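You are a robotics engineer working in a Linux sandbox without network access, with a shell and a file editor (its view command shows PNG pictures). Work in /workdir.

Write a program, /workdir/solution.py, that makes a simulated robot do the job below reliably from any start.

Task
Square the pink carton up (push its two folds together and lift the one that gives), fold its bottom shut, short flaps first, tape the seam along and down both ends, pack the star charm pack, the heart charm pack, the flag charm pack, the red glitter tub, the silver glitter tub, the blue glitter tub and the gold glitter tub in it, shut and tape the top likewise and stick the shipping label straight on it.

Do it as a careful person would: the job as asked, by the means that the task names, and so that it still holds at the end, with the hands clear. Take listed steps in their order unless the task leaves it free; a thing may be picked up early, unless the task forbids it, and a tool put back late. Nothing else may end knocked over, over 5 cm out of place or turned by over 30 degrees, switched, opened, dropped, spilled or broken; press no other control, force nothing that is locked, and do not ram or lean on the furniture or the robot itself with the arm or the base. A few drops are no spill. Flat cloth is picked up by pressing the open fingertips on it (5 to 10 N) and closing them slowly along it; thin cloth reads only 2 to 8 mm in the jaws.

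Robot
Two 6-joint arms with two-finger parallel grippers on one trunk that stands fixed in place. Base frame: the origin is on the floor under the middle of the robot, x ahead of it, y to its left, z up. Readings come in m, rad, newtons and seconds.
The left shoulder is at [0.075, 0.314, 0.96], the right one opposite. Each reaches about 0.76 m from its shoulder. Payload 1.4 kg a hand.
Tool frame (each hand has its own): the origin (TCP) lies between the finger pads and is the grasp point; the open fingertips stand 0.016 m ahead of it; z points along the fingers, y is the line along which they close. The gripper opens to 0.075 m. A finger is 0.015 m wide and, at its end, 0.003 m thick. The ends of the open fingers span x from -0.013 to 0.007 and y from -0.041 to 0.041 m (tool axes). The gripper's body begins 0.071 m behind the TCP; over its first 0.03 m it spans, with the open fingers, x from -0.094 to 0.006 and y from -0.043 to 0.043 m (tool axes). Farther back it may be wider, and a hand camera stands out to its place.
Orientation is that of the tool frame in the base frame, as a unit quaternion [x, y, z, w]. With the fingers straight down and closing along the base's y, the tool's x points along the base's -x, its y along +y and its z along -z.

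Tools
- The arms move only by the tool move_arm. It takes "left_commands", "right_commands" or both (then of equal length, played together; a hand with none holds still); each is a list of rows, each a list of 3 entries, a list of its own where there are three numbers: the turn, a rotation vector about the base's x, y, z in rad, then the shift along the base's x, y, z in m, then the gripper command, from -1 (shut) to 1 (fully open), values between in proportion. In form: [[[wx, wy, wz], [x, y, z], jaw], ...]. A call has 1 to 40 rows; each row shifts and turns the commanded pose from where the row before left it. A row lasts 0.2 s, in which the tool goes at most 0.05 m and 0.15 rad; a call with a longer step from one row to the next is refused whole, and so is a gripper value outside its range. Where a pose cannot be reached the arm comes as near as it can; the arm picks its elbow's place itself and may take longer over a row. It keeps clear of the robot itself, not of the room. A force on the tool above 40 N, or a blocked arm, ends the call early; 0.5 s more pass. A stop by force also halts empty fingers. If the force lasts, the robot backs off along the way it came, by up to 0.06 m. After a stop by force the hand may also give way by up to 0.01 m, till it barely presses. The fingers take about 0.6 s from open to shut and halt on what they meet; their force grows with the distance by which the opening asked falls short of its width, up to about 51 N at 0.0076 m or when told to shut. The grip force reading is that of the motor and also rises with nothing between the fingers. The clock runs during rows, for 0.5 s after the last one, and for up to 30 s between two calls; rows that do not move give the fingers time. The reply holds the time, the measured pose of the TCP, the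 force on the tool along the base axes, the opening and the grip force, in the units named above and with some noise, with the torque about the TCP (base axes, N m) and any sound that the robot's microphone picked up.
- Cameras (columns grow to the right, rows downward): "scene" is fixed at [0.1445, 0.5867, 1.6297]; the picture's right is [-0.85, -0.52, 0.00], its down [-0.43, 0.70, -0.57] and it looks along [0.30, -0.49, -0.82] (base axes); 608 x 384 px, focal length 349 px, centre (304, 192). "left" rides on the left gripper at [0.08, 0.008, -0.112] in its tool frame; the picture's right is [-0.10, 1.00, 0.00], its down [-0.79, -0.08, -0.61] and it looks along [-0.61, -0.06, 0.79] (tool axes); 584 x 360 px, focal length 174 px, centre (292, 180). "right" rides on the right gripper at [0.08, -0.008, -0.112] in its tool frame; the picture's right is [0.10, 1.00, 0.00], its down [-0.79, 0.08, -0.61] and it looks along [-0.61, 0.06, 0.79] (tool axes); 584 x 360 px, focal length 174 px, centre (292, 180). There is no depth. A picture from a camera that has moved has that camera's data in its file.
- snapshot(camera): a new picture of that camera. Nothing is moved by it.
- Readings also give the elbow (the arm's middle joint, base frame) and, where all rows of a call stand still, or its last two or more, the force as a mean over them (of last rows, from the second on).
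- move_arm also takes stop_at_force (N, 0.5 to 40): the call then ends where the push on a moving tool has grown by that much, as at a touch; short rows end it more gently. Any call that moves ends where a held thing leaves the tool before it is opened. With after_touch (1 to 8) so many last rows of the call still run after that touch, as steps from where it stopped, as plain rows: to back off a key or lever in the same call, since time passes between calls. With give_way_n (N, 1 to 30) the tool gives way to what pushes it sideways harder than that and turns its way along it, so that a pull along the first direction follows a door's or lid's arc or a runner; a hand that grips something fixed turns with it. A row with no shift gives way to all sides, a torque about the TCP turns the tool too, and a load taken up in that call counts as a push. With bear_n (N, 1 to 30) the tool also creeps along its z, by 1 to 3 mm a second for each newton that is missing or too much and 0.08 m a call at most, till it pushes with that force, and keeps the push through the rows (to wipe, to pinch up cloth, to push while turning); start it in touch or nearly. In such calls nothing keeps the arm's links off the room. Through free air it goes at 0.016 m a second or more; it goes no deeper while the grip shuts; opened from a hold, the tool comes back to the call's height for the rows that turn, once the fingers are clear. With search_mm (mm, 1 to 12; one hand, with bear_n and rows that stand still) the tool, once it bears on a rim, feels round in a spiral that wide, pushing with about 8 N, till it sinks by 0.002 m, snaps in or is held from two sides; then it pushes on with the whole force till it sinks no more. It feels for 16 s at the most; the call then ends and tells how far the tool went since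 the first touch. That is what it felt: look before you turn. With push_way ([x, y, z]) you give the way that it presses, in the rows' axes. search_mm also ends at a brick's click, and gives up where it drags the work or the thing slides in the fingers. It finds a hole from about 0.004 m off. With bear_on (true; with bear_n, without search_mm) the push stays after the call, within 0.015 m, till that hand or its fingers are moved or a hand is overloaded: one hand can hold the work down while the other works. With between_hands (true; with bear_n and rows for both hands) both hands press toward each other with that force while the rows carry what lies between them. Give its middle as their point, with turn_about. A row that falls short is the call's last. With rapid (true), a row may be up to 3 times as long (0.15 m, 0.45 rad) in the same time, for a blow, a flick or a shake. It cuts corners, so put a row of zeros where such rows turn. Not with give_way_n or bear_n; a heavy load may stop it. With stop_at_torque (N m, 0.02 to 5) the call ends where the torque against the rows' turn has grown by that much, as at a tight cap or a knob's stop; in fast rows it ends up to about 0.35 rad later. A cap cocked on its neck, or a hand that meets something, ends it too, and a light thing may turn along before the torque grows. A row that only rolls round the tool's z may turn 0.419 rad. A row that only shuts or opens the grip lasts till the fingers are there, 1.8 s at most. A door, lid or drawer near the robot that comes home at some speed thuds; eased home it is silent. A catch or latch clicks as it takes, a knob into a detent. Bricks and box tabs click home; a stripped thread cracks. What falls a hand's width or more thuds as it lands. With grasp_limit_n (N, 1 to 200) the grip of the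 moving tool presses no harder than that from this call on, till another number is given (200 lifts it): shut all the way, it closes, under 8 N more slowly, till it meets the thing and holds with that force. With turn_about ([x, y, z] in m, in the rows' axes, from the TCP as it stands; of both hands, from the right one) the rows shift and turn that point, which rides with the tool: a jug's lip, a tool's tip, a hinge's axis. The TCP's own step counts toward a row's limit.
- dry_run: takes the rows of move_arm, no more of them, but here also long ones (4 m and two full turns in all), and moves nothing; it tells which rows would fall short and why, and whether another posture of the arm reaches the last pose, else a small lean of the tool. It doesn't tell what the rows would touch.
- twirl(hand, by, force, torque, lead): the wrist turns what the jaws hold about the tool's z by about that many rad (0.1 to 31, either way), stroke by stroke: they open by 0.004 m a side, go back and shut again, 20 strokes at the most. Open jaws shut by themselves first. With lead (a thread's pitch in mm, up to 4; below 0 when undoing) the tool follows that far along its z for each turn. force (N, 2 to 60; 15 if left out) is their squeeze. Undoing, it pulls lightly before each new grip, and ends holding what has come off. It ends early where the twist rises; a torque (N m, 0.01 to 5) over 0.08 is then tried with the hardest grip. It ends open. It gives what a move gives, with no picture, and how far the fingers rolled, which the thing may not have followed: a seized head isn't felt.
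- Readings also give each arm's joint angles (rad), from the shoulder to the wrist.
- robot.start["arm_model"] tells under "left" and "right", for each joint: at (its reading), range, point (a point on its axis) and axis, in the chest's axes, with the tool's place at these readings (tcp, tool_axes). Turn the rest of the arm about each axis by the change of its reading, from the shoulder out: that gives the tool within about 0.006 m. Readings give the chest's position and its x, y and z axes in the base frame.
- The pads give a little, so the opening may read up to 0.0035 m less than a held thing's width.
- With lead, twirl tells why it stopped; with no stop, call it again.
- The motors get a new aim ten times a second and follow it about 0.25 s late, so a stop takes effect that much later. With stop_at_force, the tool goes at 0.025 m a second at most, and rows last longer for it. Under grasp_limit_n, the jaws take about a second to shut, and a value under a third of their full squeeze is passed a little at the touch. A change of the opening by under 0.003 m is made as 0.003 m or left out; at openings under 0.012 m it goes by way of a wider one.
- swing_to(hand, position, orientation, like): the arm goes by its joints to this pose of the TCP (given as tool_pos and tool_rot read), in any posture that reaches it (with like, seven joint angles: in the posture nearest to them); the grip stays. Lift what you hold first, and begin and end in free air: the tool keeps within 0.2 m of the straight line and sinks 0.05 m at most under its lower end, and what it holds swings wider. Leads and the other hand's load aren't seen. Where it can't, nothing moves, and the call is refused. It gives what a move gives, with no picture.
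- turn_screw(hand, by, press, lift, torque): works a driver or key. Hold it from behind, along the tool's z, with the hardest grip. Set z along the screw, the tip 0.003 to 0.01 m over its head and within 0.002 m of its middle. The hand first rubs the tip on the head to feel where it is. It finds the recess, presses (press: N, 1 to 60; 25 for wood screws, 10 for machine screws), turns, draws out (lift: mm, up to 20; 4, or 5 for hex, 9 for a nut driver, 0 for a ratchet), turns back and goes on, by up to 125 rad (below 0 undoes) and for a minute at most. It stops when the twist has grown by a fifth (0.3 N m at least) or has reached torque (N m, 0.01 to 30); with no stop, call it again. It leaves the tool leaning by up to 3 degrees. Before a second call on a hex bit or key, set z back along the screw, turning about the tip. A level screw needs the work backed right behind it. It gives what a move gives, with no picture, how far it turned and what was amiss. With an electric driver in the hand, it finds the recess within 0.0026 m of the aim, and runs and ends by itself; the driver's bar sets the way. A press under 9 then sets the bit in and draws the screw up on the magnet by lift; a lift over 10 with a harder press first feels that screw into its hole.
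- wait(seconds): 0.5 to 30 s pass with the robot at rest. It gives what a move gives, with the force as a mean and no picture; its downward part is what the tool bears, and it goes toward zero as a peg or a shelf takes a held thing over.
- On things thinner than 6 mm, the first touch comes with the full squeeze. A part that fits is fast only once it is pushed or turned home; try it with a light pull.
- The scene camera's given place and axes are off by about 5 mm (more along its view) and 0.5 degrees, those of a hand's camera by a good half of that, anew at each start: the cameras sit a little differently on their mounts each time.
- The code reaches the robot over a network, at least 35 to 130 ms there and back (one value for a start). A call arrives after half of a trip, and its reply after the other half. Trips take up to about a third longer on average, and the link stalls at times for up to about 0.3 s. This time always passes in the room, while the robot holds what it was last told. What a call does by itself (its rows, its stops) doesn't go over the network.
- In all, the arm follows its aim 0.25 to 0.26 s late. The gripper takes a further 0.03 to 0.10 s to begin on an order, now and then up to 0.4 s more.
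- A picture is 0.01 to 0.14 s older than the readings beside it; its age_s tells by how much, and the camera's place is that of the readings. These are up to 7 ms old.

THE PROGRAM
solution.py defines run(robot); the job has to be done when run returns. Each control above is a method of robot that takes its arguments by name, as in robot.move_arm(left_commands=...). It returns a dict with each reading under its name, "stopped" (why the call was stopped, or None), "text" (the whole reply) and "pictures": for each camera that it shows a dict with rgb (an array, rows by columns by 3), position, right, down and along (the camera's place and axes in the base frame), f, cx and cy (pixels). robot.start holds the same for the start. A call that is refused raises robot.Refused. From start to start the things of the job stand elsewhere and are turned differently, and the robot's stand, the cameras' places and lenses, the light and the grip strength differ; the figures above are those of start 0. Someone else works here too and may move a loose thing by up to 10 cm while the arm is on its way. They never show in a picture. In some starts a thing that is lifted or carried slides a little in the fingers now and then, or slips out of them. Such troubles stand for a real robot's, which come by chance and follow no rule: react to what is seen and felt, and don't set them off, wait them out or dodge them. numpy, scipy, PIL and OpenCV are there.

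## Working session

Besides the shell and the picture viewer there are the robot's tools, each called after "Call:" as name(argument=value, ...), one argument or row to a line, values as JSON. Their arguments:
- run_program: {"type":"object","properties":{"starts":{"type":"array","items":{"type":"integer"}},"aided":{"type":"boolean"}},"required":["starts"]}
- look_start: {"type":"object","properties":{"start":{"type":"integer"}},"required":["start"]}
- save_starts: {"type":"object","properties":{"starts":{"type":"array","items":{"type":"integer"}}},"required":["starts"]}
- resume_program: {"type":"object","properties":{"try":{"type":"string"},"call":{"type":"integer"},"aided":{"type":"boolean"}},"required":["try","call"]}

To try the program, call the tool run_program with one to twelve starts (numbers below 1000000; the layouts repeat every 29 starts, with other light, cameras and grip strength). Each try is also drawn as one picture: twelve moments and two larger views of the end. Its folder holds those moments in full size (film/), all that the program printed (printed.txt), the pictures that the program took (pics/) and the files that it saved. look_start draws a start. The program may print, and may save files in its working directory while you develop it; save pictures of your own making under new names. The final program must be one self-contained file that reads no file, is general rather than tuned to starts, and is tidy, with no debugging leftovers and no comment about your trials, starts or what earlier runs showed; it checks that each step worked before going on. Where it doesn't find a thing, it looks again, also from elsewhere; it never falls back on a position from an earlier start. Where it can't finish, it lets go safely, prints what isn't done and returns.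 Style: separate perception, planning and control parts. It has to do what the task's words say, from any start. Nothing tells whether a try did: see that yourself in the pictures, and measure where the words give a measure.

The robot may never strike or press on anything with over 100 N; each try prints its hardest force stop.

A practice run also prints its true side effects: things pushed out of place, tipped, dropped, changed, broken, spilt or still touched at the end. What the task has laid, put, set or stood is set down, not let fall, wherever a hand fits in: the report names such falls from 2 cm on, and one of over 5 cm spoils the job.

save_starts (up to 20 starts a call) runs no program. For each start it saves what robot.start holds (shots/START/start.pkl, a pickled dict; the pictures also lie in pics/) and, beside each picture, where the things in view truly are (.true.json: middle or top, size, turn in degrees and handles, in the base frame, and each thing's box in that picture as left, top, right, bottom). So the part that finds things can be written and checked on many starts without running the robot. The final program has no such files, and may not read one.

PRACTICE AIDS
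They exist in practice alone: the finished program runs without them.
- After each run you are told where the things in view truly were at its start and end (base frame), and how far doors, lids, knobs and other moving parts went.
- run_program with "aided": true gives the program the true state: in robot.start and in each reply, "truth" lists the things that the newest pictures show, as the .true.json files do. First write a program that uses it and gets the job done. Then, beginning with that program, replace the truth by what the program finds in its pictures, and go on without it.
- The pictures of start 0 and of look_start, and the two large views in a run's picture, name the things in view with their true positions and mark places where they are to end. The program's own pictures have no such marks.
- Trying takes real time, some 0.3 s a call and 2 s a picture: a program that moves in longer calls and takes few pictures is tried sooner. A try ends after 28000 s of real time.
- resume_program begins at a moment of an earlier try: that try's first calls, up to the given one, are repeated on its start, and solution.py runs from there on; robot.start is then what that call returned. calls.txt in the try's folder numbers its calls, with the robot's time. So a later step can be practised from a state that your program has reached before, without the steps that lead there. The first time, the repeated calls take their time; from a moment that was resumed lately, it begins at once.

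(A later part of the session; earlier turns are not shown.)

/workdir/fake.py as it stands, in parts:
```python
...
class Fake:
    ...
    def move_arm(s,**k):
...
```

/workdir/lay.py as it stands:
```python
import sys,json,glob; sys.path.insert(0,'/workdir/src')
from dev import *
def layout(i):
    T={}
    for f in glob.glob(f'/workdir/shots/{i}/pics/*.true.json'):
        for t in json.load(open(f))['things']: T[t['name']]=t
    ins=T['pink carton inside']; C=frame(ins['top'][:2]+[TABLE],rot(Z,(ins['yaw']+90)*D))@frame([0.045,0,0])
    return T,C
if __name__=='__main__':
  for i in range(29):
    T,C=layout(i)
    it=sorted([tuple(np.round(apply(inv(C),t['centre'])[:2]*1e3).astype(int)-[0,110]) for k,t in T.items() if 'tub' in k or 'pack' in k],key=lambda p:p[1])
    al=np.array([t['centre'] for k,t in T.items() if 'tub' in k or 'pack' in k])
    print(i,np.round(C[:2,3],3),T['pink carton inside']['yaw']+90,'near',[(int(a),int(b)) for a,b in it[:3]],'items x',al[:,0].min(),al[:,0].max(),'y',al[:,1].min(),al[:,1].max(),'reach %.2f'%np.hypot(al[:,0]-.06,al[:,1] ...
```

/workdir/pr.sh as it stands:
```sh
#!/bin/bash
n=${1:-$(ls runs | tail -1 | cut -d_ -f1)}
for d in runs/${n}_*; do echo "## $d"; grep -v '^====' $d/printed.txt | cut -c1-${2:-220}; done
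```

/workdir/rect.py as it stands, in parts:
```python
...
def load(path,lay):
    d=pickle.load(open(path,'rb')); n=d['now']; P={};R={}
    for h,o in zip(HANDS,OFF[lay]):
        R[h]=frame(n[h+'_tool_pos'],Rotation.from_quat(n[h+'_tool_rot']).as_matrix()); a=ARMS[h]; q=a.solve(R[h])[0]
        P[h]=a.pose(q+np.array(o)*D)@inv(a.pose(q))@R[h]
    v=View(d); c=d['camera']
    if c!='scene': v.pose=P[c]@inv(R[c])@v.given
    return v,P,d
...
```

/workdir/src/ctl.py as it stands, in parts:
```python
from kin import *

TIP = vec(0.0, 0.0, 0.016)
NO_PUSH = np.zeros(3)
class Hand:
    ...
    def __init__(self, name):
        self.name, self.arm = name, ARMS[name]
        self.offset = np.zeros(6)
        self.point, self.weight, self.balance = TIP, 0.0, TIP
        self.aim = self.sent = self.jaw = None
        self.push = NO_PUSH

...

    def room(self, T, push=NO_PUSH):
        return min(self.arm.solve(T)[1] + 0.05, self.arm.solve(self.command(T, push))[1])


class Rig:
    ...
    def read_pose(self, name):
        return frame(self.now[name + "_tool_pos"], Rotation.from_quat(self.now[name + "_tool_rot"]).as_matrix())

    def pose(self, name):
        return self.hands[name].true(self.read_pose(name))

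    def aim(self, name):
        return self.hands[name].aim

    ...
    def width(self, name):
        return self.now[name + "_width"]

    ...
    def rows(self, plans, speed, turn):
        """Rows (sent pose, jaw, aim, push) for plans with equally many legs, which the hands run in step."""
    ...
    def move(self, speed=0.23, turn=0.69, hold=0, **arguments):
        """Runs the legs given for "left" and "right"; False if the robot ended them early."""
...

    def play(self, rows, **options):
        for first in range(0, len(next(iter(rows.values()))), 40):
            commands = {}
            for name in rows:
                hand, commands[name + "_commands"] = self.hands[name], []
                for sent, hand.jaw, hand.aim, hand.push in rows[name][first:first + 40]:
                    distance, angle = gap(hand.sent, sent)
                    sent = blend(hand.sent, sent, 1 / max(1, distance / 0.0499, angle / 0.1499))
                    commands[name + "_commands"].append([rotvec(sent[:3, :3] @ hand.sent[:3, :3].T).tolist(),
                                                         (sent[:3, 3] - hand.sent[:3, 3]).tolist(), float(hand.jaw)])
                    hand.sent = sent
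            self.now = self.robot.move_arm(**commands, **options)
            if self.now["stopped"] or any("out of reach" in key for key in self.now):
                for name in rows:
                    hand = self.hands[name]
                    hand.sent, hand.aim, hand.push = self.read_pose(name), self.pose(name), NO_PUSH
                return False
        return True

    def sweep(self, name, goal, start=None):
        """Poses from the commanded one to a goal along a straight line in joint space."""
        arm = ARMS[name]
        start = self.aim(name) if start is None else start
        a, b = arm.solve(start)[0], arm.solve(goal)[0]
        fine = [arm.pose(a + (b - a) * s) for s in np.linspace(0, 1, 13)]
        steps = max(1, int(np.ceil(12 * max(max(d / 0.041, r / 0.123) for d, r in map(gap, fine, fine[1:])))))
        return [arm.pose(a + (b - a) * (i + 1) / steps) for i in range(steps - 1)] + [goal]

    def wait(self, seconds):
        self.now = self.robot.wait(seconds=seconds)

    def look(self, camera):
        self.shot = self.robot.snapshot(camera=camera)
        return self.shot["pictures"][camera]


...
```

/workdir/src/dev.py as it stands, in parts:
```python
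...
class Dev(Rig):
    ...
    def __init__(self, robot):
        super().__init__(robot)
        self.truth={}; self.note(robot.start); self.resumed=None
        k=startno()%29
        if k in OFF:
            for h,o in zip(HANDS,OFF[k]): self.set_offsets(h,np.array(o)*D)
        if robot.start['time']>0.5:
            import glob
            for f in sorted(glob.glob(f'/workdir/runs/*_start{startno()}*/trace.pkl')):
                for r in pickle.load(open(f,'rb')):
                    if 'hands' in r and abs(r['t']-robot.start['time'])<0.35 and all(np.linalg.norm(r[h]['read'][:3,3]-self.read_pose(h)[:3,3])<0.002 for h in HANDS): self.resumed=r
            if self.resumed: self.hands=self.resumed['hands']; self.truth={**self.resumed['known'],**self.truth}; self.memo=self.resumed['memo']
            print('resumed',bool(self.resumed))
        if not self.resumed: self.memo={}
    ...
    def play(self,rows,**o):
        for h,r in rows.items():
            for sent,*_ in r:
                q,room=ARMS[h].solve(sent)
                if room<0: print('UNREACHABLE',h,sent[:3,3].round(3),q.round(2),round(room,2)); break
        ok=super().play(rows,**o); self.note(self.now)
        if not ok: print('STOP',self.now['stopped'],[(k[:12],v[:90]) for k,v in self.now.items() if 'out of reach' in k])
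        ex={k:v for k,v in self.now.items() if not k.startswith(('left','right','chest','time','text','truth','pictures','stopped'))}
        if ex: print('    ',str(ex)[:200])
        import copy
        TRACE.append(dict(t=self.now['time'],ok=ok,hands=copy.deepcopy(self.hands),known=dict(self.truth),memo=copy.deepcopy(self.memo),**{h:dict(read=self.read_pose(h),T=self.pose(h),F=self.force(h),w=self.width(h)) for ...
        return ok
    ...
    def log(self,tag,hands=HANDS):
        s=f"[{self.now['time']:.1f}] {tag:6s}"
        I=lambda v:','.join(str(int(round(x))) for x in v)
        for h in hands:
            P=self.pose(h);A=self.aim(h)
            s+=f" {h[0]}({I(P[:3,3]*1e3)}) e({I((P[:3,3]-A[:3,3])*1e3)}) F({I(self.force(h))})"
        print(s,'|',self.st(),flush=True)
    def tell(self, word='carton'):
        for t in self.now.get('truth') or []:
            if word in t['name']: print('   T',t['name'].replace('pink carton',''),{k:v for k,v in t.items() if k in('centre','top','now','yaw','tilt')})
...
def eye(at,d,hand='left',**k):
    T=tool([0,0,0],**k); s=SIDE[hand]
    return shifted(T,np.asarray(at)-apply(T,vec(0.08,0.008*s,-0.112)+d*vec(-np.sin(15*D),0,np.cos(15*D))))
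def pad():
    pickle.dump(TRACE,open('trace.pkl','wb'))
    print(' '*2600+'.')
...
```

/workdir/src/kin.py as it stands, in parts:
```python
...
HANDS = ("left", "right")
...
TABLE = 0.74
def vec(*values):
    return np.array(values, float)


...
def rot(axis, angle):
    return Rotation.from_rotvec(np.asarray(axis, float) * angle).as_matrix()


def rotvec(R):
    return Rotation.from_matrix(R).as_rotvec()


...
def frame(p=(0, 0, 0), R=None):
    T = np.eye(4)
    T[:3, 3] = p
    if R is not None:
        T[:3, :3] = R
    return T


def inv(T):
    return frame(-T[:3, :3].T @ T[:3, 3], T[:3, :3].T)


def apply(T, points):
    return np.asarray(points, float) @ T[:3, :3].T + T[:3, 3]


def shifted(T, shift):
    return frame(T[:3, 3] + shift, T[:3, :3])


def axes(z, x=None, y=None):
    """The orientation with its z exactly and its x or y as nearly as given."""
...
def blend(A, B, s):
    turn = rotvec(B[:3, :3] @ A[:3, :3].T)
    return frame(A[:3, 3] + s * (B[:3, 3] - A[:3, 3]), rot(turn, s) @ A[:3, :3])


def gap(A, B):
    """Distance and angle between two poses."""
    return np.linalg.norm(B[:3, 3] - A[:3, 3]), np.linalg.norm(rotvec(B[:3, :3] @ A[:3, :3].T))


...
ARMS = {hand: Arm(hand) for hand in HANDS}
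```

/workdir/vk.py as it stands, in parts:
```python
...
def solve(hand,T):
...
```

Call:
run_program(
  starts=[6],
  aided=true,
)

```text
start 6: the program ran to its end; ended at 27 s after 21 calls; force stops 3, the hardest at 46 N; side effects: parcel right is still touched; picture: runs/015_start6/film.png
truly, at the start (base frame, m): pink carton middle [0.425, -0.185, 0.742], turned -90.0 degrees; star charm pack middle [0.478, 0.131, 0.753], turned -69.0 degrees; pink carton inside top [0.38, -0.185, 0.818], turned -90.0 degrees; heart charm pack middle [0.355, 0.06, 0.753], turned -59.0 degrees; flag charm pack middle [0.457, -0.022, 0.753], turned -179.0 degrees; red glitter tub middle [0.265, -0.044, 0.758], turned -135.0 degrees; silver glitter tub middle [0.473, 0.048, 0.758], turned -3.0 degrees; blue glitter tub middle [0.278, 0.086, 0.758], turned 88.0 degrees; gold glitter tub middle [0.552, 0.169, 0.758], turned 70.0 degrees; shipping label middle [0.573, 0.07, 0.815], turned -90.0 degrees; pink carton left bottom flap middle [0.34, -0.15, 0.748], turned to 0.0 degrees (shut 90.0, open 0.0); pink carton front bottom flap middle [0.336, -0.185, 0.742], turned to 0.0 degrees (shut 90.0, open 0.0); pink carton left wall middle [0.425, -0.15, 0.748], turned to 2.0 degrees (shut 90.0, open 0.0); pink carton back bottom flap middle [0.336, -0.335, 0.751], turned to 0.0 degrees (shut 90.0, open 0.0); pink carton left top flap middle [0.51, -0.15, 0.748], turned to 0.0 degrees (shut 90.0, open 0.0); pink carton back wall middle [0.425, -0.335, 0.751], turned to 178.0 degrees (shut 90.0, open 0.0)
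truly, at the end (base frame, m): pink carton middle [0.425, -0.196, 0.742], turned -93.0 degrees; star charm pack middle [0.478, 0.131, 0.753], turned -69.0 degrees; pink carton inside top [0.38, -0.194, 0.818], turned -93.0 degrees; heart charm pack middle [0.355, 0.06, 0.753], turned -59.0 degrees; flag charm pack middle [0.457, -0.022, 0.753], turned -179.0 degrees; red glitter tub middle [0.265, -0.044, 0.758], turned -135.0 degrees; silver glitter tub middle [0.473, 0.048, 0.758], turned -3.0 degrees; blue glitter tub middle [0.278, 0.086, 0.758], turned 88.0 degrees; gold glitter tub middle [0.552, 0.169, 0.758], turned 70.0 degrees; shipping label middle [0.573, 0.07, 0.815], turned -90.0 degrees; pink carton right wall middle [0.419, -0.303, 0.819], turned to 93.4 degrees (shut 90.0, open 0.0); pink carton right bottom flap middle [0.334, -0.299, 0.818], turned to -0.0 degrees (shut 90.0, open 0.0); pink carton left wall middle [0.431, -0.08, 0.818], turned to 93.4 degrees (shut 90.0, open 0.0); pink carton back wall middle [0.425, -0.187, 0.895], turned to 86.6 degrees (shut 90.0, open 0.0); pink carton left bottom flap middle [0.346, -0.076, 0.818], turned to 1.3 degrees (shut 90.0, open 0.0); pink carton back bottom flap middle [0.336, -0.182, 0.895], turned to 0.0 degrees (shut 90.0, open 0.0)
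truly, parts that move: pink carton left bottom flap turns from 90 (shut) to 0 (open) degrees: 0 at the start, 0 to 3.1 on the way, 1.3 at the end; pink carton front bottom flap turns from 90 (shut) to 0 (open) degrees: 0 at the start, 0 to 0 on the way, 0 at the end; pink carton left wall turns from 90 (shut) to 0 (open) degrees: 2 at the start, 2 to 135 on the way, 93.4 at the end; pink carton back bottom flap turns from 90 (shut) to 0 (open) degrees: 0 at the start, 0 to 0 on the way, 0 at the end; pink carton left top flap turns from 90 (shut) to 0 (open) degrees: 0 at the start, 0 to 0 on the way, 0 at the end; pink carton back wall turns from 90 (shut) to 0 (open) degrees: 178 at the start, 45 to 178 on the way, 86.6 at the end; pink carton right wall turns from 90 (shut) to 0 (open) degrees: 2 at the start, 2 to 135 on the way, 93.4 at the end; pink carton right bottom flap turns from 90 (shut) to 0 (open) degrees: -0 at the start, -0 to -0 on the way, -0 at the end
                                                                                                                                                                                                                                                                                                                                                                                                                                                                                                                                                                                                                                                                                                                                                                                                                                                                                                                                                                                                                                                                                                                                                                                                                                                                                                                                                                                                                                                                    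                                                                                                                                                                                                                                                                                                                                                                                                                                                                                                                                                                                                                                                                                                                                                                                                                                                                                                                                                                                                                                                                                                                              .
```

```bash
cd /workdir; ./pr.sh 015 260 | grep -v '^ *\.*$'; cat runs/015_start6/calls.txt | cut -c1-200; ls runs/015_start6 runs/015_start6/pics
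```

```text
## runs/015_start6
[5.0] above  l(405,-46,823) e(0,4,1) F(1,0,0) r(380,-452,848) e(-4,0,-4) F(-2,1,2) | C[0.425, -0.185, 0.742] y-90 t0 bw=178 lw=2 rw=2
STOP stopped in row 7 (right hand): the force on the tool passed its limit at 40 N (the readings are from after the stop); the commanded pose is now the measured one []
     {'stops so far': '1, the hardest at 40 N'}
[7.2] down   l(403,-50,749) e(0,0,0) F(2,-1,-3) r(379,-451,769) e(0,0,0) F(3,-5,3) | C[0.425, -0.185, 0.742] y-90 t0 bw=178 lw=2 rw=2
[-0.0018  0.0024 -0.0068] [-0.0055  0.0006 -0.0001]
     {'stops so far': '1, the hardest at 40 N'}
     {'stops so far': '1, the hardest at 40 N'}
[9.3] touch  l(398,-50,748) e(-5,0,-1) F(0,3,0) r(380,-415,772) e(-4,12,3) F(2,-5,1) | C[0.428, -0.163, 0.742] y-92 t0 bw=178 lw=2 rw=2
fold [-0.2369  0.0103]
     {'stops so far': '1, the hardest at 40 N'}
[10.3] push   l(396,-52,749) e(-2,-2,1) F(2,16,5) r(382,-409,773) e(-2,6,1) F(2,-19,-2) | C[0.428, -0.162, 0.742] y-91 t0 bw=178 lw=2 rw=2
     {'stops so far': '1, the hardest at 40 N'}
[11.3] a12    l(396,-52,749) e(-2,-2,1) F(2,14,3) r(386,-407,796) e(2,5,-2) F(2,-16,0) | C[0.429, -0.161, 0.742] y-91 t0 bw=169 lw=11 rw=11
     {'stops so far': '1, the hardest at 40 N'}
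[12.8] a30    l(396,-50,748) e(-2,0,0) F(1,7,4) r(389,-395,837) e(4,-1,-5) F(2,-8,0) | C[0.429, -0.161, 0.742] y-91 t0 bw=153 lw=27 rw=27
     {'stops so far': '1, the hardest at 40 N'}
[14.4] a60    l(395,-48,746) e(-3,2,-2) F(-1,4,7) r(389,-333,884) e(1,-4,-6) F(4,-5,0) | C[0.428, -0.162, 0.747] y-91 t3 bw=125 lw=55 rw=55
     {'stops so far': '1, the hardest at 40 N'}
[15.8] a90    l(396,-48,746) e(-3,2,-2) F(0,4,6) r(383,-258,892) e(-6,5,5) F(4,-3,5) | C[0.427, -0.163, 0.745] y-91 t3 bw=84 lw=96 rw=96
     {'stops so far': '1, the hardest at 40 N'}
[16.8] a100   l(396,-48,746) e(-3,2,-2) F(1,5,4) r(388,-240,888) e(-2,1,1) F(4,-6,4) | C[0.426, -0.178, 0.745] y-91 t2 bw=69 lbf=3 lw=111 rw=111
     {'stops so far': '1, the hardest at 40 N'}
[17.7] a108   l(396,-48,746) e(-3,2,-2) F(0,5,4) r(384,-227,881) e(-6,-6,-4) F(1,-5,4) | C[0.424, -0.193, 0.749] y-92 t4 bw=56 lbf=2 lw=124 rw=124
STOP stopped in row 2 (right hand): the held thing left the tool; the commanded pose is now the measured one []
     {'stops so far': '1, the hardest at 40 N'}
[19.1] free   l(398,-24,765) e(0,0,0) F(1,0,-1) r(386,-226,881) e(-4,-5,-4) F(0,-1,1) | C[0.425, -0.188, 0.742] y-92 t0 bw=60 lbf=1 lw=120 rw=120
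STOP stopped in row 4 (right hand): the force on the tool passed its limit at 41 N (the readings are from after the stop); the commanded pose is now the measured one []
     {'stops so far': '2, the hardest at 41 N'}
[20.9] a130   l(392,0,749) e(-6,24,-17) F(1,4,1) r(384,-199,865) e(0,0,0) F(-1,-3,8) | C[0.423, -0.199, 0.745] y-93 t2 bw=45 lbf=1 lw=135 rw=135
STOP stopped in row 3 (right hand): the force on the tool passed its limit at 46 N (the readings are from after the stop); the commanded pose is now the measured one []
     {'stops so far': '3, the hardest at 46 N'}
[22.0] a145   l(392,2,748) e(-6,26,-17) F(0,3,1) r(385,-195,866) e(0,0,0) F(-1,-4,8) | C[0.423, -0.197, 0.745] y-93 t2 bw=45 lbf=1 lw=135 rw=135
     {'stops so far': '3, the hardest at 46 N'}
[24.1] rel    l(392,2,748) e(-6,26,-17) F(0,3,3) r(391,-294,912) e(1,0,-6) F(-4,2,-1) | C[0.425, -0.197, 0.742] y-93 t0 bw=86 lbf=1 lw=94 rw=94
[26.6] rest   l(392,1,748) e(-6,25,-17) F(0,2,1) r(387,-293,913) e(-3,1,-5) F(-4,2,0) | C[0.425, -0.196, 0.742] y-93 t0 bw=87 lbf=1 lw=93 rw=93
   T  {'centre': [0.425, -0.196, 0.742], 'yaw': -93.0, 'tilt': 0}
   T  inside {'top': [0.38, -0.194, 0.818], 'yaw': -93.0}
   T  right wall {'centre': [0.419, -0.303, 0.819], 'now': 93.4}
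   T  right bottom flap {'centre': [0.334, -0.299, 0.818], 'now': -0.0}
   T  left wall {'centre': [0.431, -0.08, 0.818], 'now': 93.4}
   T  back wall {'centre': [0.425, -0.187, 0.895], 'now': 86.6}
   T  left bottom flap {'centre': [0.346, -0.076, 0.818], 'now': 1.3}
   T  back bottom flap {'centre': [0.336, -0.182, 0.895], 'now': 0.0}
1 5.0 s move_arm
2 5.1 s snapshot
3 7.2 s move_arm
4 8.3 s move_arm
5 9.3 s move_arm
6 10.3 s move_arm
7 11.3 s move_arm
8 12.8 s move_arm
9 14.4 s move_arm
10 15.8 s move_arm
11 16.8 s move_arm
12 16.9 s snapshot
13 17.7 s move_arm
14 19.1 s move_arm
15 19.2 s snapshot
16 20.9 s move_arm
17 22.0 s move_arm
18 22.1 s snapshot
19 24.1 s move_arm
20 26.6 s wait
21 26.7 s snapshot
runs/015_start6:
calls.txt
film
film.png
pics
printed.txt
s001_right_.pkl
s002_scene_.pkl
s003_left_.pkl
s004_scene_.pkl
s005_left_.pkl
solution.py
trace.pkl

runs/015_start6/pics:
000_left.json
000_left.png
000_right.json
000_right.png
000_scene.json
000_scene.png
003_right.json
003_right.png
015_scene.json
015_scene.png
018_left.json
018_left.png
022_scene.json
022_scene.png
025_left.json
025_left.png
```

View /workdir/runs/015_start6/film.png

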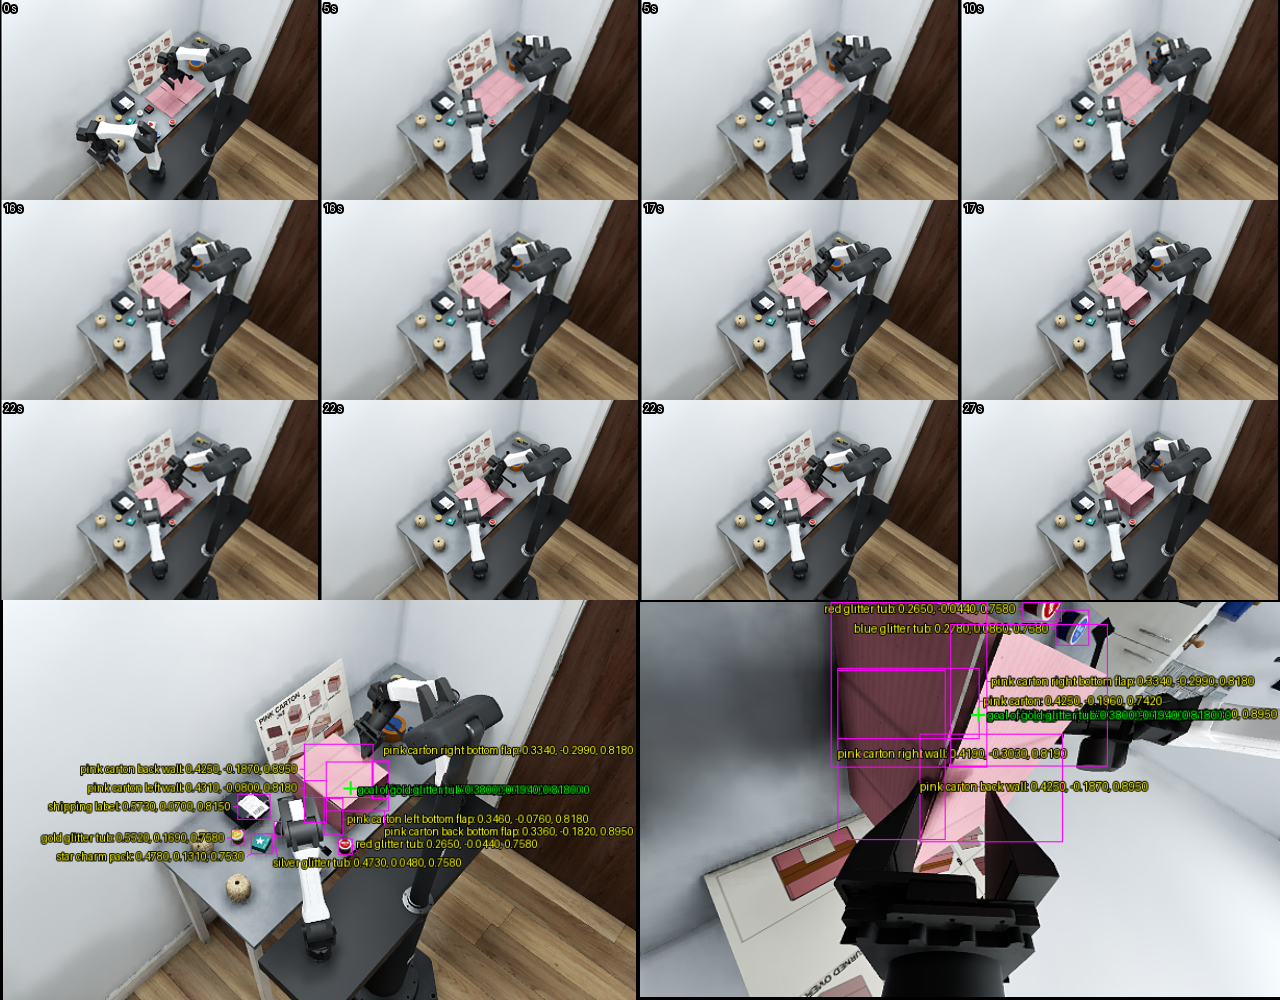

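```bash
cd /workdir; cat vk.py; python3 - <<'E'
import re
s=open('src/ctl.py').read()
old=s[s.index("    def play(self, rows, **options):"):s.index("    def sweep(")]
new='''    def play(self, rows, **options):
        count, first = len(next(iter(rows.values()))), 0
        while first < count:
            for name, hand in self.hands.items():
                if name not in rows and hand.lapsed is not None:
                    rows[name], hand.lapsed = [hand.lapsed] * count, None
            commands = {name + "_commands": self.hands[name].steps(rows[name][first:first + 40]) for name in rows}
            self.now = self.robot.move_arm(**commands, **options)
            why = self.now["stopped"] or ("out of reach" if any("out of reach" in key for key in self.now) else "")
            if not why:
                first += 40
                continue
            carry_on = "left the tool" in why and not any(hand.weight for hand in self.hands.values())
            for name, hand in self.hands.items():
                if name not in rows:
                    hand.lapsed = (hand.sent, hand.jaw, hand.aim, hand.push)
                elif not carry_on:
                    hand.aim, hand.push = self.pose(name), NO_PUSH
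                hand.sent = self.read_pose(name)
            if not carry_on:
                return False
            row = re.search(r"row (\\d+)", why)
            first = min(first + (int(row[1]) - 1 if row else 39), count - 1)
        return True

'''
s=s.replace(old,new)
s=s.replace("from kin import *\n","import re\nfrom kin import *\n",1)
s=s.replace("self.aim = self.sent = self.jaw = None","self.aim = self.sent = self.jaw = self.lapsed = None")
s=s.replace('''    def room(self, T, push=NO_PUSH):''','''    def steps(self, rows):
        """The rows of move_arm that lead through the given absolute rows."""
        steps, self.lapsed = [], None
        for sent, self.jaw, self.aim, self.push in rows:
            distance, angle = gap(self.sent, sent)
            sent = blend(self.sent, sent, 1 / max(1, distance / 0.0499, angle / 0.1499))
            steps.append([rotvec(sent[:3, :3] @ self.sent[:3, :3].T).tolist(),
                          (sent[:3, 3] - self.sent[:3, 3]).tolist(), float(self.jaw)])
            self.sent = sent
        return steps

    def room(self, T, push=NO_PUSH):''')
open('src/ctl.py','w').write(s)
s=open('src/dev.py').read()
s=s.replace("ex={k:v for k,v in self.now.items() if not k.startswith(('left','right','chest','time','text','truth','pictures','stopped'))}","ex={k:v for k,v in self.now.items() if not k.startswith(('left','right','chest','time','text','truth','pictures','stopped','stops so far'))}")
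s=s.replace("if self.resumed: self.hands=self.resumed['hands'];","if self.resumed: self.hands=self.resumed['hands']; [setattr(h,'lapsed',getattr(h,'lapsed',None)) for h in self.hands.values()];")
s=s.replace("print('STOP',self.now['stopped'],","print('STOP',str(self.now['stopped'])[:90],")
open('src/dev.py','w').write(s)
E
cat > /tmp/t.py <<'E'
import sys; sys.path.insert(0,'/workdir/src'); sys.path.insert(0,'/workdir')
from dev import *
A=ARMS['right']
# upper flap grip
for cx,cy in ((0.425,-0.19),(0.36,-0.12),(0.36,-0.28),(0.52,-0.2)):
  for al in (0,20,35,50):
    o=[]
    for sgn in (1,-1):
      z=vec(np.cos(al*D),np.sin(al*D),0); T=frame([cx-0.105,cy,0.895],axes(z,y=sgn*Z))
      q,r=A.solve(T); q2,r2=A.solve(shifted(T,-0.05*z)); o.append((round(r,2),round(r2,2),q.round(1)))
    print(cx,cy,al,o)
E
python3 /tmp/t.py
```

```text
import sys; sys.path.insert(0,'/workdir/src')
from dev import *
def solve(hand,T):
    a=ARMS[hand]; R=T[...,:3,:3]; w=T[...,:3,3]-R@a.TCP-a.base
    hd=np.arctan2(w[...,1],w[...,0]); c,s=np.cos(hd),np.sin(hd)
    N=R@a.AHEAD.T
    M0=c[...,None]*N[...,0,:]+s[...,None]*N[...,1,:]; M1=-s[...,None]*N[...,0,:]+c[...,None]*N[...,1,:]; M2=N[...,2,:]
    p=np.arctan2(-M2[...,0],M0[...,0]); yaw=np.arcsin(np.clip(M1[...,0],-1,1)); roll=np.arctan2(-M1[...,2],M1[...,1])
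    p=np.where(p<-np.pi/2,p+2*np.pi,p)
    rr=np.hypot(w[...,0],w[...,1]); r=rr-0.02-a.WRIST*np.cos(p); h=w[...,2]+a.WRIST*np.sin(p)
    cs=(r*r+h*h-a.UPPER**2-a.FORE**2)/(2*a.UPPER*a.FORE); b=np.arccos(np.clip(cs,-1,1))
    q2=np.arctan2(r,h)-np.arctan2(a.FORE*np.sin(b),a.UPPER+a.FORE*np.cos(b)); q3=b+a.FORE_TILT
    q=np.stack([a.sign*hd,q2,q3,p-q2-q3+np.pi/2,np.pi/2-a.sign*yaw,a.sign*roll],-1)
    room=np.minimum(np.minimum((q-a.LOW).min(-1),(a.HIGH-q).min(-1)),b-0.1)
    return q,np.where(cs<1,room,-0.1-(cs-1)),rr
0.425 -0.19 0 [(np.float64(-1.58), np.float64(-2.65), array([ 0.6,  1.6,  3.1, -3.1,  2.2,  1.6])), (np.float64(-0.82), np.float64(-1.0), array([ 1. ,  1. ,  3. , -2.4,  2.6, -1.6]))]
0.425 -0.19 20 [(np.float64(-1.51), np.float64(-2.55), array([ 0.1,  1.5,  3.1, -3. ,  1.3,  1.6])), (np.float64(-1.36), np.float64(-2.78), array([ 0.8,  1.4,  3.1, -2.9,  2. , -1.6]))]
0.425 -0.19 35 [(np.float64(-1.1), np.float64(-1.51), array([-0.1,  1.2,  3. , -2.6,  0.8,  1.6])), (np.float64(-1.64), np.float64(-2.41), array([ 0.5,  1.6,  3.1, -3.2,  1.4, -1.6]))]
0.425 -0.19 50 [(np.float64(-0.73), np.float64(-0.85), array([-0.2,  0.9,  2.9, -2.3,  0.5,  1.6])), (np.float64(-1.5), np.float64(-2.83), array([ 0.1,  1.5,  3.1, -3. ,  0.8, -1.6]))]
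0.36 -0.12 0 [(np.float64(-1.24), np.float64(0.12), array([ 1.4,  1.3,  3.1, -2.8,  2.9,  1.6])), (np.float64(-0.52), np.float64(-0.12), array([ 1.4,  0.8,  2.8, -2.1,  3. , -1.6]))]
0.36 -0.12 20 [(np.float64(-1.84), np.float64(-2.46), array([ 1. ,  1.8,  3.1, -3.4,  2.2,  1.6])), (np.float64(-0.94), np.float64(-1.11), array([ 1.4,  1. ,  3. , -2.5,  2.6, -1.6]))]
0.36 -0.12 35 [(np.float64(-1.85), np.float64(-2.25), array([ 0.5,  1.8,  3.1, -3.4,  1.5,  1.6])), (np.float64(-1.42), np.float64(-2.85), array([ 1.3,  1.4,  3.1, -3. ,  2.3, -1.6]))]
0.36 -0.12 50 [(np.float64(-1.44), np.float64(-2.82), array([ 0.2,  1.4,  3.1, -3. ,  0.9,  1.6])), (np.float64(-1.85), np.float64(-2.26), array([ 1. ,  1.8,  3.1, -3.4,  1.7, -1.6]))]
0.36 -0.28 0 [(np.float64(-2.16), np.float64(0.09), array([-0.7, -3.7,  3. ,  2.2,  0.9,  1.6])), (np.float64(-2.52), np.float64(0.21), array([ 1.1, -4.1,  3.1,  2.5,  2.7, -1.6]))]
0.36 -0.28 20 [(np.float64(-1.89), np.float64(0.24), array([-1. ,  1.9,  3.1, -3.4,  0.3,  1.6])), (np.float64(-2.05), np.float64(-0.06), array([ 0.2, -3.6,  3. ,  2.1,  1.4, -1.6]))]
0.36 -0.28 35 [(np.float64(-1.23), np.float64(0.15), array([-0.9,  1.3,  3.1, -2.8,  0. ,  1.6])), (np.float64(-2.3), np.float64(0.21), array([-0.9, -3.8,  3.1,  2.3,  0.1, -1.6]))]
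0.36 -0.28 50 [(np.float64(0.02), np.float64(-0.02), array([-0.8,  0.8,  2.4,  1.5,  0.1, -1.6])), (np.float64(0.24), np.float64(0.26), array([-1. ,  0.8,  2.7,  1.2,  0.3,  1.6]))]
0.52 -0.2 0 [(np.float64(-0.7), np.float64(-1.11), array([ 0.3,  0.9,  2.9, -2.2,  1.9,  1.6])), (np.float64(-0.46), np.float64(-0.68), array([ 0.7,  0.8,  2.8, -2. ,  2.2, -1.6]))]
0.52 -0.2 20 [(np.float64(-0.59), np.float64(-0.93), array([ 0. ,  0.8,  2.8, -2.1,  1.2,  1.6])), (np.float64(-0.66), np.float64(-1.08), array([ 0.4,  0.9,  2.9, -2.2,  1.7, -1.6]))]
0.52 -0.2 35 [(np.float64(-0.42), np.float64(-0.6), array([-0.1,  0.8,  2.7, -2. ,  0.8,  1.6])), (np.float64(-0.69), np.float64(-1.07), array([ 0.2,  0.9,  2.9, -2.2,  1.2, -1.6]))]
0.52 -0.2 50 [(np.float64(-0.25), np.float64(-0.33), array([-0.2,  0.8,  2.6, -1.8,  0.5,  1.6])), (np.float64(-0.59), np.float64(-0.77), array([ 0. ,  0.8,  2.8, -2.1,  0.7, -1.6]))]
```

```bash
cd /workdir; cat > /tmp/t.py <<'E'
import sys; sys.path.insert(0,'/workdir/src'); sys.path.insert(0,'/workdir')
from dev import *
import vk
for hand in ('right','left'):
 for sgn in (1,-1):
  print(hand,'sgn',sgn,' rows beta, cols alpha; min room over carton places (fraction ok)')
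  als=(-60,-30,0,30,60,90) if hand=='right' else (-90,-60,-30,0,30,60)
  print('     ',als)
  for be in (0,20,30,40,50,60):
    o=[]
    for al in als:
      d=vec(np.cos(be*D),0,-np.sin(be*D)); n=vec(np.sin(be*D),0,np.cos(be*D)); z=np.cos(al*D)*d+np.sin(al*D)*Y
      Ts=[]
      for cx in (0.36,0.42,0.48,0.54):
        for cy in (-0.1,-0.18,-0.26):
          T=frame([cx-0.105,cy-0.09*np.sin(al*D)**3,0.895],axes(z,y=sgn*n)); Ts.append([T,shifted(T,-0.04*z)])
      q,r,rr=vk.solve(hand,np.array(Ts)); r=r.min(1); o.append('%5.2f(%2d)'%(r.min(),(r>0.05).sum()))
    print(be,' '.join(o))
E
python3 /tmp/t.py
```

```text
right sgn 1  rows beta, cols alpha; min room over carton places (fraction ok)
      (-60, -30, 0, 30, 60, 90)
0 -1.18( 0) -1.34( 1) -2.81( 0) -2.58( 0) -1.19( 0) -1.12( 0)
20 -0.88( 0) -1.03( 1) -1.06( 3) -0.99( 4) -0.06( 9) -1.08( 0)
30 -0.85( 0) -1.06( 0) -0.88( 4) -0.19( 8) -0.01(11) -1.04( 0)
40 -1.05( 0) -1.01( 0) -0.73( 6) -0.07(10)  0.06(12) -0.99( 0)
50 -1.08( 0) -1.05( 0) -0.60( 6)  0.05(12)  0.13(12) -0.94( 0)
60 -1.07( 0) -1.03( 0) -0.49( 7)  0.07(12)  0.13(12) -0.89( 0)
right sgn -1  rows beta, cols alpha; min room over carton places (fraction ok)
      (-60, -30, 0, 30, 60, 90)
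0 -1.11( 0) -0.67( 0) -2.79( 0) -2.82( 0) -2.61( 1) -0.83( 0)
20 -0.85( 0) -0.08(11) -0.16( 9) -0.73( 3) -0.80( 1) -0.86( 0)
30 -0.84( 0)  0.05(12) -0.03(10) -0.94( 5) -1.08( 2) -0.89( 0)
40 -0.84( 0)  0.12(12)  0.10(12) -0.33(10) -0.97( 3) -0.92( 0)
50 -0.87( 0)  0.13(12)  0.22(12) -0.06(11) -1.07( 3) -0.95( 0)
60 -0.91( 0)  0.12(12)  0.35(12)  0.08(12) -1.03( 4) -0.99( 0)
left sgn 1  rows beta, cols alpha; min room over carton places (fraction ok)
      (-90, -60, -30, 0, 30, 60)
0 -0.79( 3) -0.73( 2) -0.11( 8) -1.38( 6) -2.93( 0) -4.62( 0)
20 -0.68( 3) -0.05(10)  0.60(12) -0.70( 8) -2.60( 0) -4.58( 0)
30 -0.61( 4)  0.10(12)  0.72(12) -0.74( 7) -2.56( 0) -4.57( 0)
40 -0.54( 5)  0.16(12)  0.54(12) -0.91( 4) -2.59( 0) -4.56( 0)
50 -0.47( 6)  0.23(12)  0.22(12) -1.09( 4) -2.68( 0) -4.58( 0)
60 -0.41( 6)  0.32(12) -0.22(11) -1.29( 4) -2.80( 0) -4.61( 0)
left sgn -1  rows beta, cols alpha; min room over carton places (fraction ok)
      (-90, -60, -30, 0, 30, 60)
0 -0.36( 7) -0.73( 3) -0.40( 5) -0.93( 7) -1.96( 0) -3.73( 0)
20 -0.43( 6) -0.29( 9) -0.05( 8) -1.08( 0) -1.71( 0) -3.70( 0)
30 -0.47( 0) -0.03( 9) -0.24( 1) -1.02( 0) -1.69( 0) -3.72( 0)
40 -0.51( 0) -0.13( 2) -0.38( 0) -0.97( 0) -1.75( 0) -3.77( 0)
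50 -0.55( 0) -0.27( 0) -0.48( 0) -0.90( 0) -1.86( 0) -3.84( 0)
60 -0.60( 0) -0.41( 0) -0.56( 0) -0.84( 0) -2.01( 0) -3.93( 0)
```

```bash
cd /workdir; cat >> src/exp.py <<'E'
def tube_frame(g):
    ins=g.truth['pink carton inside']; yaw=(ins['yaw']+90)
    return frame(ins['top'][:2]+[TABLE],rot(Z,yaw*D))@frame([0.045,0,0])
def stand_up(g,place,phi=0,be=45):
    C=tube_frame(g); top=g.truth['pink carton back wall']['centre']; y=apply(inv(C),top)[1]
    H=C@frame([-0.052,y,0.155])                      # hinge of the upper flap
    HT=frame([-0.055,0,0],axes(X,y=-Z))              # tool in the flap's frame
    F=H@frame(R=rot(Y,be*D)); T=F@HT
    edge=apply(H,[-0.075,0,0]); z=T[:3,2]; n=-T[:3,1]
    T0=frame(edge+0.012*z+0.022*n,T[:3,:3])
    g.move(right=g.sweep('right',shifted(T0,-0.06*z))+[1]); g.look('right'); g.log('pre')
    g.move(right=[T0],speed=0.1); g.log('in')
    g.move(right=[(shifted(T,0.008*z),0.0)],speed=0.05); g.move(right=-1,hold=3); g.log('grip'); print(g.width('right')); g.look('scene')
    T=g.aim('right'); F=T@inv(HT)
    B=frame([*place,TABLE],rot(Z,phi*D))
    E=B@frame([0,-0.0765,0.181],rot(Z,-90*D)@rot(Y,90*D))@HT
    g.move(right=[shifted(T,0.1*Z)],speed=0.12); g.log('up'); g.look('scene')
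    g.move(right=[shifted(E,0.035*Z)],turn=0.5); g.log('turned'); g.look('scene'); g.look('left')
    g.move(right=[shifted(E,0.004*Z)],speed=0.04,hold=1); g.log('set'); g.look('scene'); g.tell()
    g.memo['B']=B
E
cat > solution.py <<'E'
import sys; sys.path.insert(0,'/workdir/src')
from exp import *
def run(robot):
    g=Dev(robot)
    g.move(right=shifted(g.aim('right'),[-0.02,-0.03,0.06]),left=[shifted(g.aim('left'),[0,0.03,0.06]),eye([0.42,-0.19,0.85],0.36,yaw=-55,pitch=35)]); g.wait(3); g.look('left'); g.log('rest')
    stand_up(g,(0.42,-0.16)); pad()
E
cat > fk.py <<'E'
"""dry run of a resumed program: python3 fk.py RUN_DIR TIME"""
import sys,os,pickle,io,contextlib,importlib.util
sys.path.insert(0,'/workdir/src'); sys.path.insert(0,'/workdir')
d,t=sys.argv[1],float(sys.argv[2]); sys.argv=sys.argv[:1]
from fake import *
import ctl
n=int(d.split('start')[-1].split('_')[0]); r=Fake(n)
rec=min(pickle.load(open(f'/workdir/runs/{d}/trace.pkl','rb')),key=lambda x:abs(x['t']-t))
r.truth=list(rec['known'].values()); r.start['truth']=r.truth; r.start['time']=r.now['time']=rec['t']
for h in HANDS:
    r.T[h]=rec['hands'][h].sent
    for s in (r.start,r.now):
        s[h+'_tool_pos']=rec[h]['read'][:3,3].tolist(); s[h+'_tool_rot']=Rotation.from_matrix(rec[h]['read'][:3,:3]).as_quat().tolist()
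dd=f'/tmp/fake/x_start{n}'; os.makedirs(dd,exist_ok=True); os.chdir(dd)
sp=importlib.util.spec_from_file_location('sol','/workdir/solution.py'); m=importlib.util.module_from_spec(sp); sp.loader.exec_module(m)
out=io.StringIO()
try:
    with contextlib.redirect_stdout(out): m.run(r)
finally:
    L=out.getvalue().splitlines(); bad=[(l[:110],next((x[:22] for x in L[i:] if x.startswith('[')),'')) for i,l in enumerate(L) if l.startswith(('UNREACH','WARN'))]
    print(L[0],'time %.0f'%r.now['time'],len(bad),'warnings'); [print('  ',*b) for b in bad[:8]]
E
timeout 60 python3 fk.py 015_start6 24.1
```

```text
resumed True time 46 1 warnings
   UNREACHABLE right [ 0.424 -0.237  1.01 ] [0.17 0.56 0.97 1.57 1.62 0.17] -0.03 [43.9] turned l(330,-7
```

```bash
cd /workdir; sed -i 's/def stand_up(g,place,phi=0,be=45):/def stand_up(g,place,phi=0,be=50,al=15):/; s/HT=frame(\[-0.055,0,0\],axes(X,y=-Z))  /HT=frame([-0.055,0,0],axes(rot(Z,al*D)@X,y=-Z))  /' src/exp.py; timeout 60 python3 fk.py 015_start6 24.1
```

```text
resumed True time 45 0 warnings
```

Call:
resume_program(
  try="015_start6",
  call=19,
  aided=true,
)

```text
start 6: the program ran to its end; ended at 47 s after 16 calls; force stops 3, the hardest at 46 N; side effects: parcel back bottom is still touched; picture: runs/016_start6/film.png
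truly, at the start (base frame, m): pink carton middle [0.425, -0.185, 0.742], turned -90.0 degrees; star charm pack middle [0.478, 0.131, 0.753], turned -69.0 degrees; pink carton inside top [0.38, -0.185, 0.818], turned -90.0 degrees; heart charm pack middle [0.355, 0.06, 0.753], turned -59.0 degrees; flag charm pack middle [0.457, -0.022, 0.753], turned -179.0 degrees; red glitter tub middle [0.265, -0.044, 0.758], turned -135.0 degrees; silver glitter tub middle [0.473, 0.048, 0.758], turned -3.0 degrees; blue glitter tub middle [0.278, 0.086, 0.758], turned 88.0 degrees; gold glitter tub middle [0.552, 0.169, 0.758], turned 70.0 degrees; shipping label middle [0.573, 0.07, 0.815], turned -90.0 degrees; pink carton left bottom flap middle [0.34, -0.15, 0.748], turned to 0.0 degrees (shut 90.0, open 0.0); pink carton front bottom flap middle [0.336, -0.185, 0.742], turned to 0.0 degrees (shut 90.0, open 0.0); pink carton left wall middle [0.425, -0.15, 0.748], turned to 2.0 degrees (shut 90.0, open 0.0); pink carton back bottom flap middle [0.336, -0.335, 0.751], turned to 0.0 degrees (shut 90.0, open 0.0); pink carton left top flap middle [0.51, -0.15, 0.748], turned to 0.0 degrees (shut 90.0, open 0.0); pink carton back wall middle [0.425, -0.335, 0.751], turned to 178.0 degrees (shut 90.0, open 0.0)
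truly, at the end (base frame, m): pink carton middle [0.516, -0.194, 0.864], turned -179.0 degrees; star charm pack middle [0.478, 0.131, 0.753], turned -69.0 degrees; heart charm pack middle [0.355, 0.06, 0.753], turned -59.0 degrees; flag charm pack middle [0.457, -0.022, 0.753], turned -179.0 degrees; red glitter tub middle [0.265, -0.044, 0.758], turned -135.0 degrees; silver glitter tub middle [0.473, 0.048, 0.758], turned -3.0 degrees; blue glitter tub middle [0.278, 0.086, 0.758], turned 88.0 degrees; gold glitter tub middle [0.552, 0.169, 0.758], turned 70.0 degrees; shipping label middle [0.573, 0.07, 0.815], turned -90.0 degrees; pink carton back bottom flap middle [0.383, -0.258, 0.959], turned to -0.5 degrees (shut 90.0, open 0.0); pink carton right bottom flap middle [0.339, -0.222, 0.952], turned to -0.0 degrees (shut 90.0, open 0.0); pink carton back wall middle [0.384, -0.267, 0.871], turned to 153.4 degrees (shut 90.0, open 0.0); pink carton right wall middle [0.339, -0.23, 0.867], turned to 26.6 degrees (shut 90.0, open 0.0); pink carton front bottom flap middle [0.516, -0.186, 0.952], turned to 0.8 degrees (shut 90.0, open 0.0); pink carton left bottom flap middle [0.561, -0.221, 0.952], turned to 0.8 degrees (shut 90.0, open 0.0); pink carton back top flap middle [0.384, -0.275, 0.782], turned to 0.0 degrees (shut 90.0, open 0.0)
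truly, parts that move: pink carton left bottom flap turns from 90 (shut) to 0 (open) degrees: 0 at the start, 0 to 3.1 on the way, 0.8 at the end; pink carton front bottom flap turns from 90 (shut) to 0 (open) degrees: 0 at the start, 0 to 2.7 on the way, 0.8 at the end; pink carton left wall turns from 90 (shut) to 0 (open) degrees: 2 at the start, 2 to 135 on the way, 76.2 at the end; pink carton back bottom flap turns from 90 (shut) to 0 (open) degrees: 0 at the start, -42.8 to 0 on the way, -0.5 at the end; pink carton left top flap turns from 90 (shut) to 0 (open) degrees: 0 at the start, 0 to 0 on the way, -0 at the end; pink carton back wall turns from 90 (shut) to 0 (open) degrees: 178 at the start, 45 to 178 on the way, 153.4 at the end; pink carton back top flap turns from 90 (shut) to 0 (open) degrees: 0 at the start, 0 to 0 on the way, 0 at the end; pink carton right bottom flap turns from 90 (shut) to 0 (open) degrees: -0 at the start, -0 to -0 on the way, -0 at the end
                                                                                                                                                                                                                                                                                                                                                                                                                                                                                                                                                                                                                                                                                                                                                                                                                                                                                                                                                                                                                                                                                                                                                                                                                                                                                                                                                                                                                                                         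                                                                                                                                                                                                                                                                                                                                                                                                                                                                                                                                                                                                                                                                                                                                                                                                                                                                                                                                                                                                                                                                                                                                         .
```

```bash
cd /workdir; ./pr.sh 016 260 | grep -v '^ *\.*$' | grep -v '   T'
```

```text
## runs/016_start6
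resumed True
[30.3] rest   l(323,-54,1020) e(-7,21,-15) F(-1,2,-1) r(367,-323,973) e(-2,1,-4) F(-1,0,-2) | C[0.425, -0.196, 0.742] y-93 t0 bw=96 lbf=1 lw=84
[35.1] pre    l(323,-54,1020) e(-7,21,-15) F(-1,1,0) r(280,-215,940) e(-4,3,-5) F(2,0,2) | C[0.425, -0.196, 0.742] y-93 t0 bw=96 fbf=1 lbf=1 lw=84
[36.3] in     l(323,-54,1020) e(-7,21,-15) F(-1,1,0) r(316,-205,895) e(-6,-2,-5) F(-1,1,3) | C[0.425, -0.196, 0.742] y-93 t0 bw=96 fbf=1 lbf=1 lw=84
[39.5] grip   l(323,-54,1020) e(-7,21,-15) F(-1,1,-1) r(356,-202,942) e(14,4,11) F(-1,-1,3) | C[0.454, -0.181, 0.742] y-96 t1 bbf=-43 bw=104 fbf=1 lbf=1
0.0029
[41.1] up     l(323,-54,1020) e(-7,21,-15) F(-1,2,0) r(345,-204,1028) e(3,1,-3) F(0,1,-3) | C[0.353, -0.177, 0.817] y-94 t31 bbf=-18 bw=104 fbf=1 lbf=1 lw=76
[45.2] turned l(323,-54,1020) e(-7,21,-15) F(-1,1,-1) r(420,-242,1012) e(0,-6,1) F(-6,-2,5) | C[0.516, -0.16, 0.851] y-178 t65 bbf=-22 bw=130 fbf=1 lbf=1 rw=50
[46.9] set    l(323,-54,1020) e(-7,21,-15) F(0,1,0) r(383,-251,984) e(-37,-15,4) F(-10,-3,20) | C[0.516, -0.194, 0.864] y-179 t84 bw=153 fbf=1 lbf=1 rw=27
```

View /workdir/runs/016_start6/film.png

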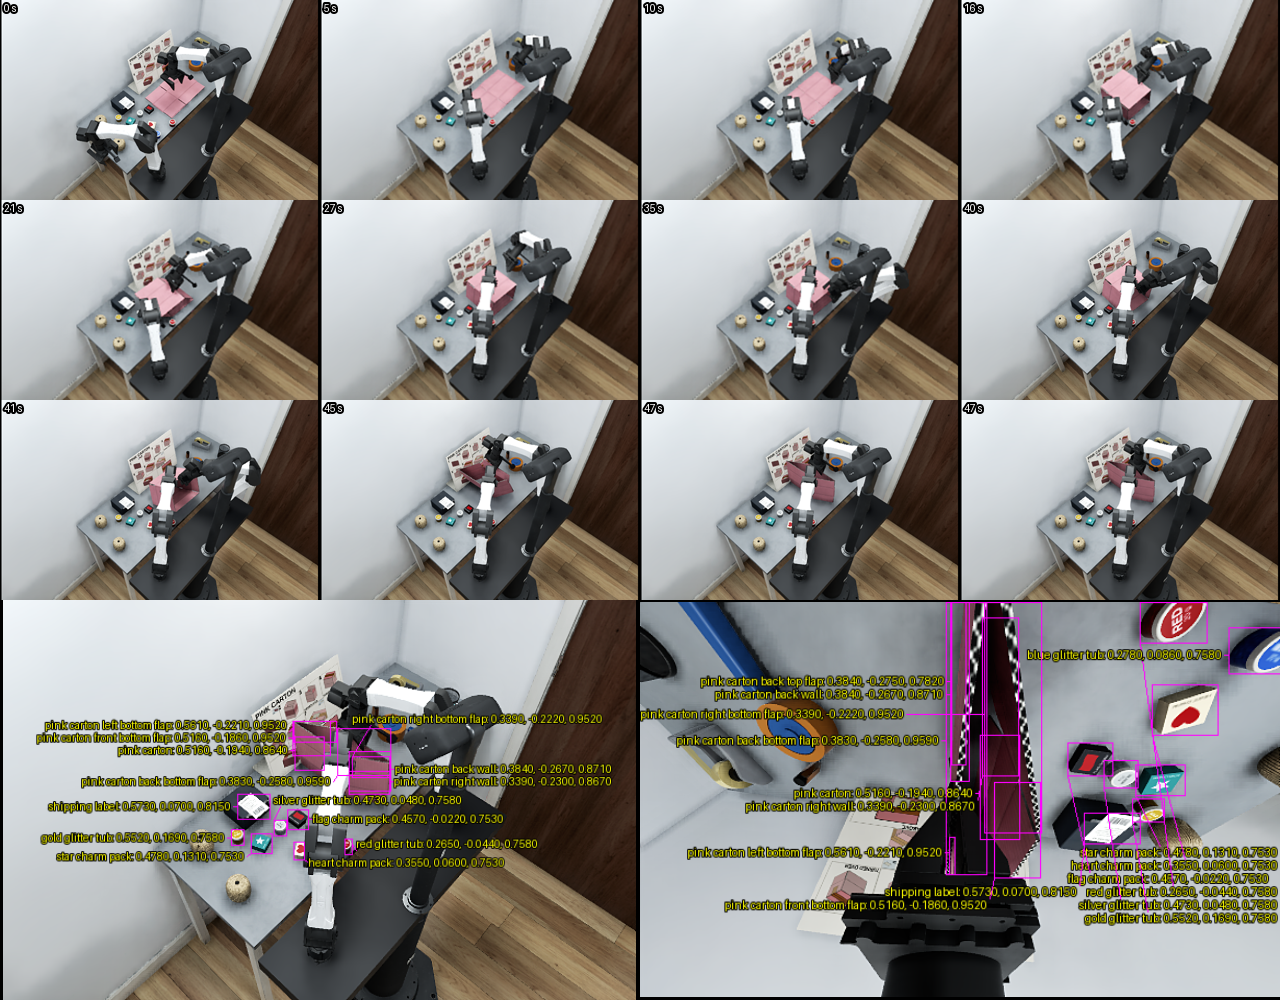

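```bash
cd /workdir; python3 - <<'E'
s=open('src/exp.py').read()
old=s[s.index("    E=B@frame([0,-0.0765,0.181]"):]
new='''    E=lambda t,dy,dz: B@frame([0,-0.0765+dy,0.181+dz],rot(Z,-90*D)@rot(Y,t*D))@HT
    g.move(right=[shifted(T,0.1*Z)],speed=0.12); g.log('up'); g.wait(1); g.look('right'); g.log('up')
    M=blend(shifted(T,0.1*Z),E(100,0.02,0.06),0.5)
    g.move(right=[shifted(M,0.02*Z),E(105,0.03,0.05)],turn=0.5); g.log('turned'); g.wait(1); g.look('scene'); g.look('right'); g.log('turned')
    g.move(right=[E(105,0.0,0.004),E(90,0,0.003)],speed=0.04,hold=1); g.look('scene'); g.log('set')
    g.move(right=[0.0,shifted(E(90,0,0.003),0.04*Z)],hold=2); g.look('scene'); g.log('let go'); g.tell()
    g.memo['B']=B
'''
s=s.replace(old,new); open('src/exp.py','w').write(s)
E
cat > solution.py <<'E'
import sys; sys.path.insert(0,'/workdir/src')
from exp import *
def run(robot):
    g=Dev(robot); h=g.hands['left']; h.sent=g.read_pose('left'); h.aim=g.pose('left')
    g.move(right=shifted(g.aim('right'),[-0.02,-0.03,0.06]),left=[shifted(g.aim('left'),[0,0.03,0.06]),eye([0.42,-0.16,0.85],0.46,yaw=-70,pitch=55)]); g.look('left'); g.log('rest')
    stand_up(g,(0.42,-0.16)); pad()
E
timeout 60 python3 fk.py 015_start6 24.1
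```

```text
resumed True time 48 0 warnings
```

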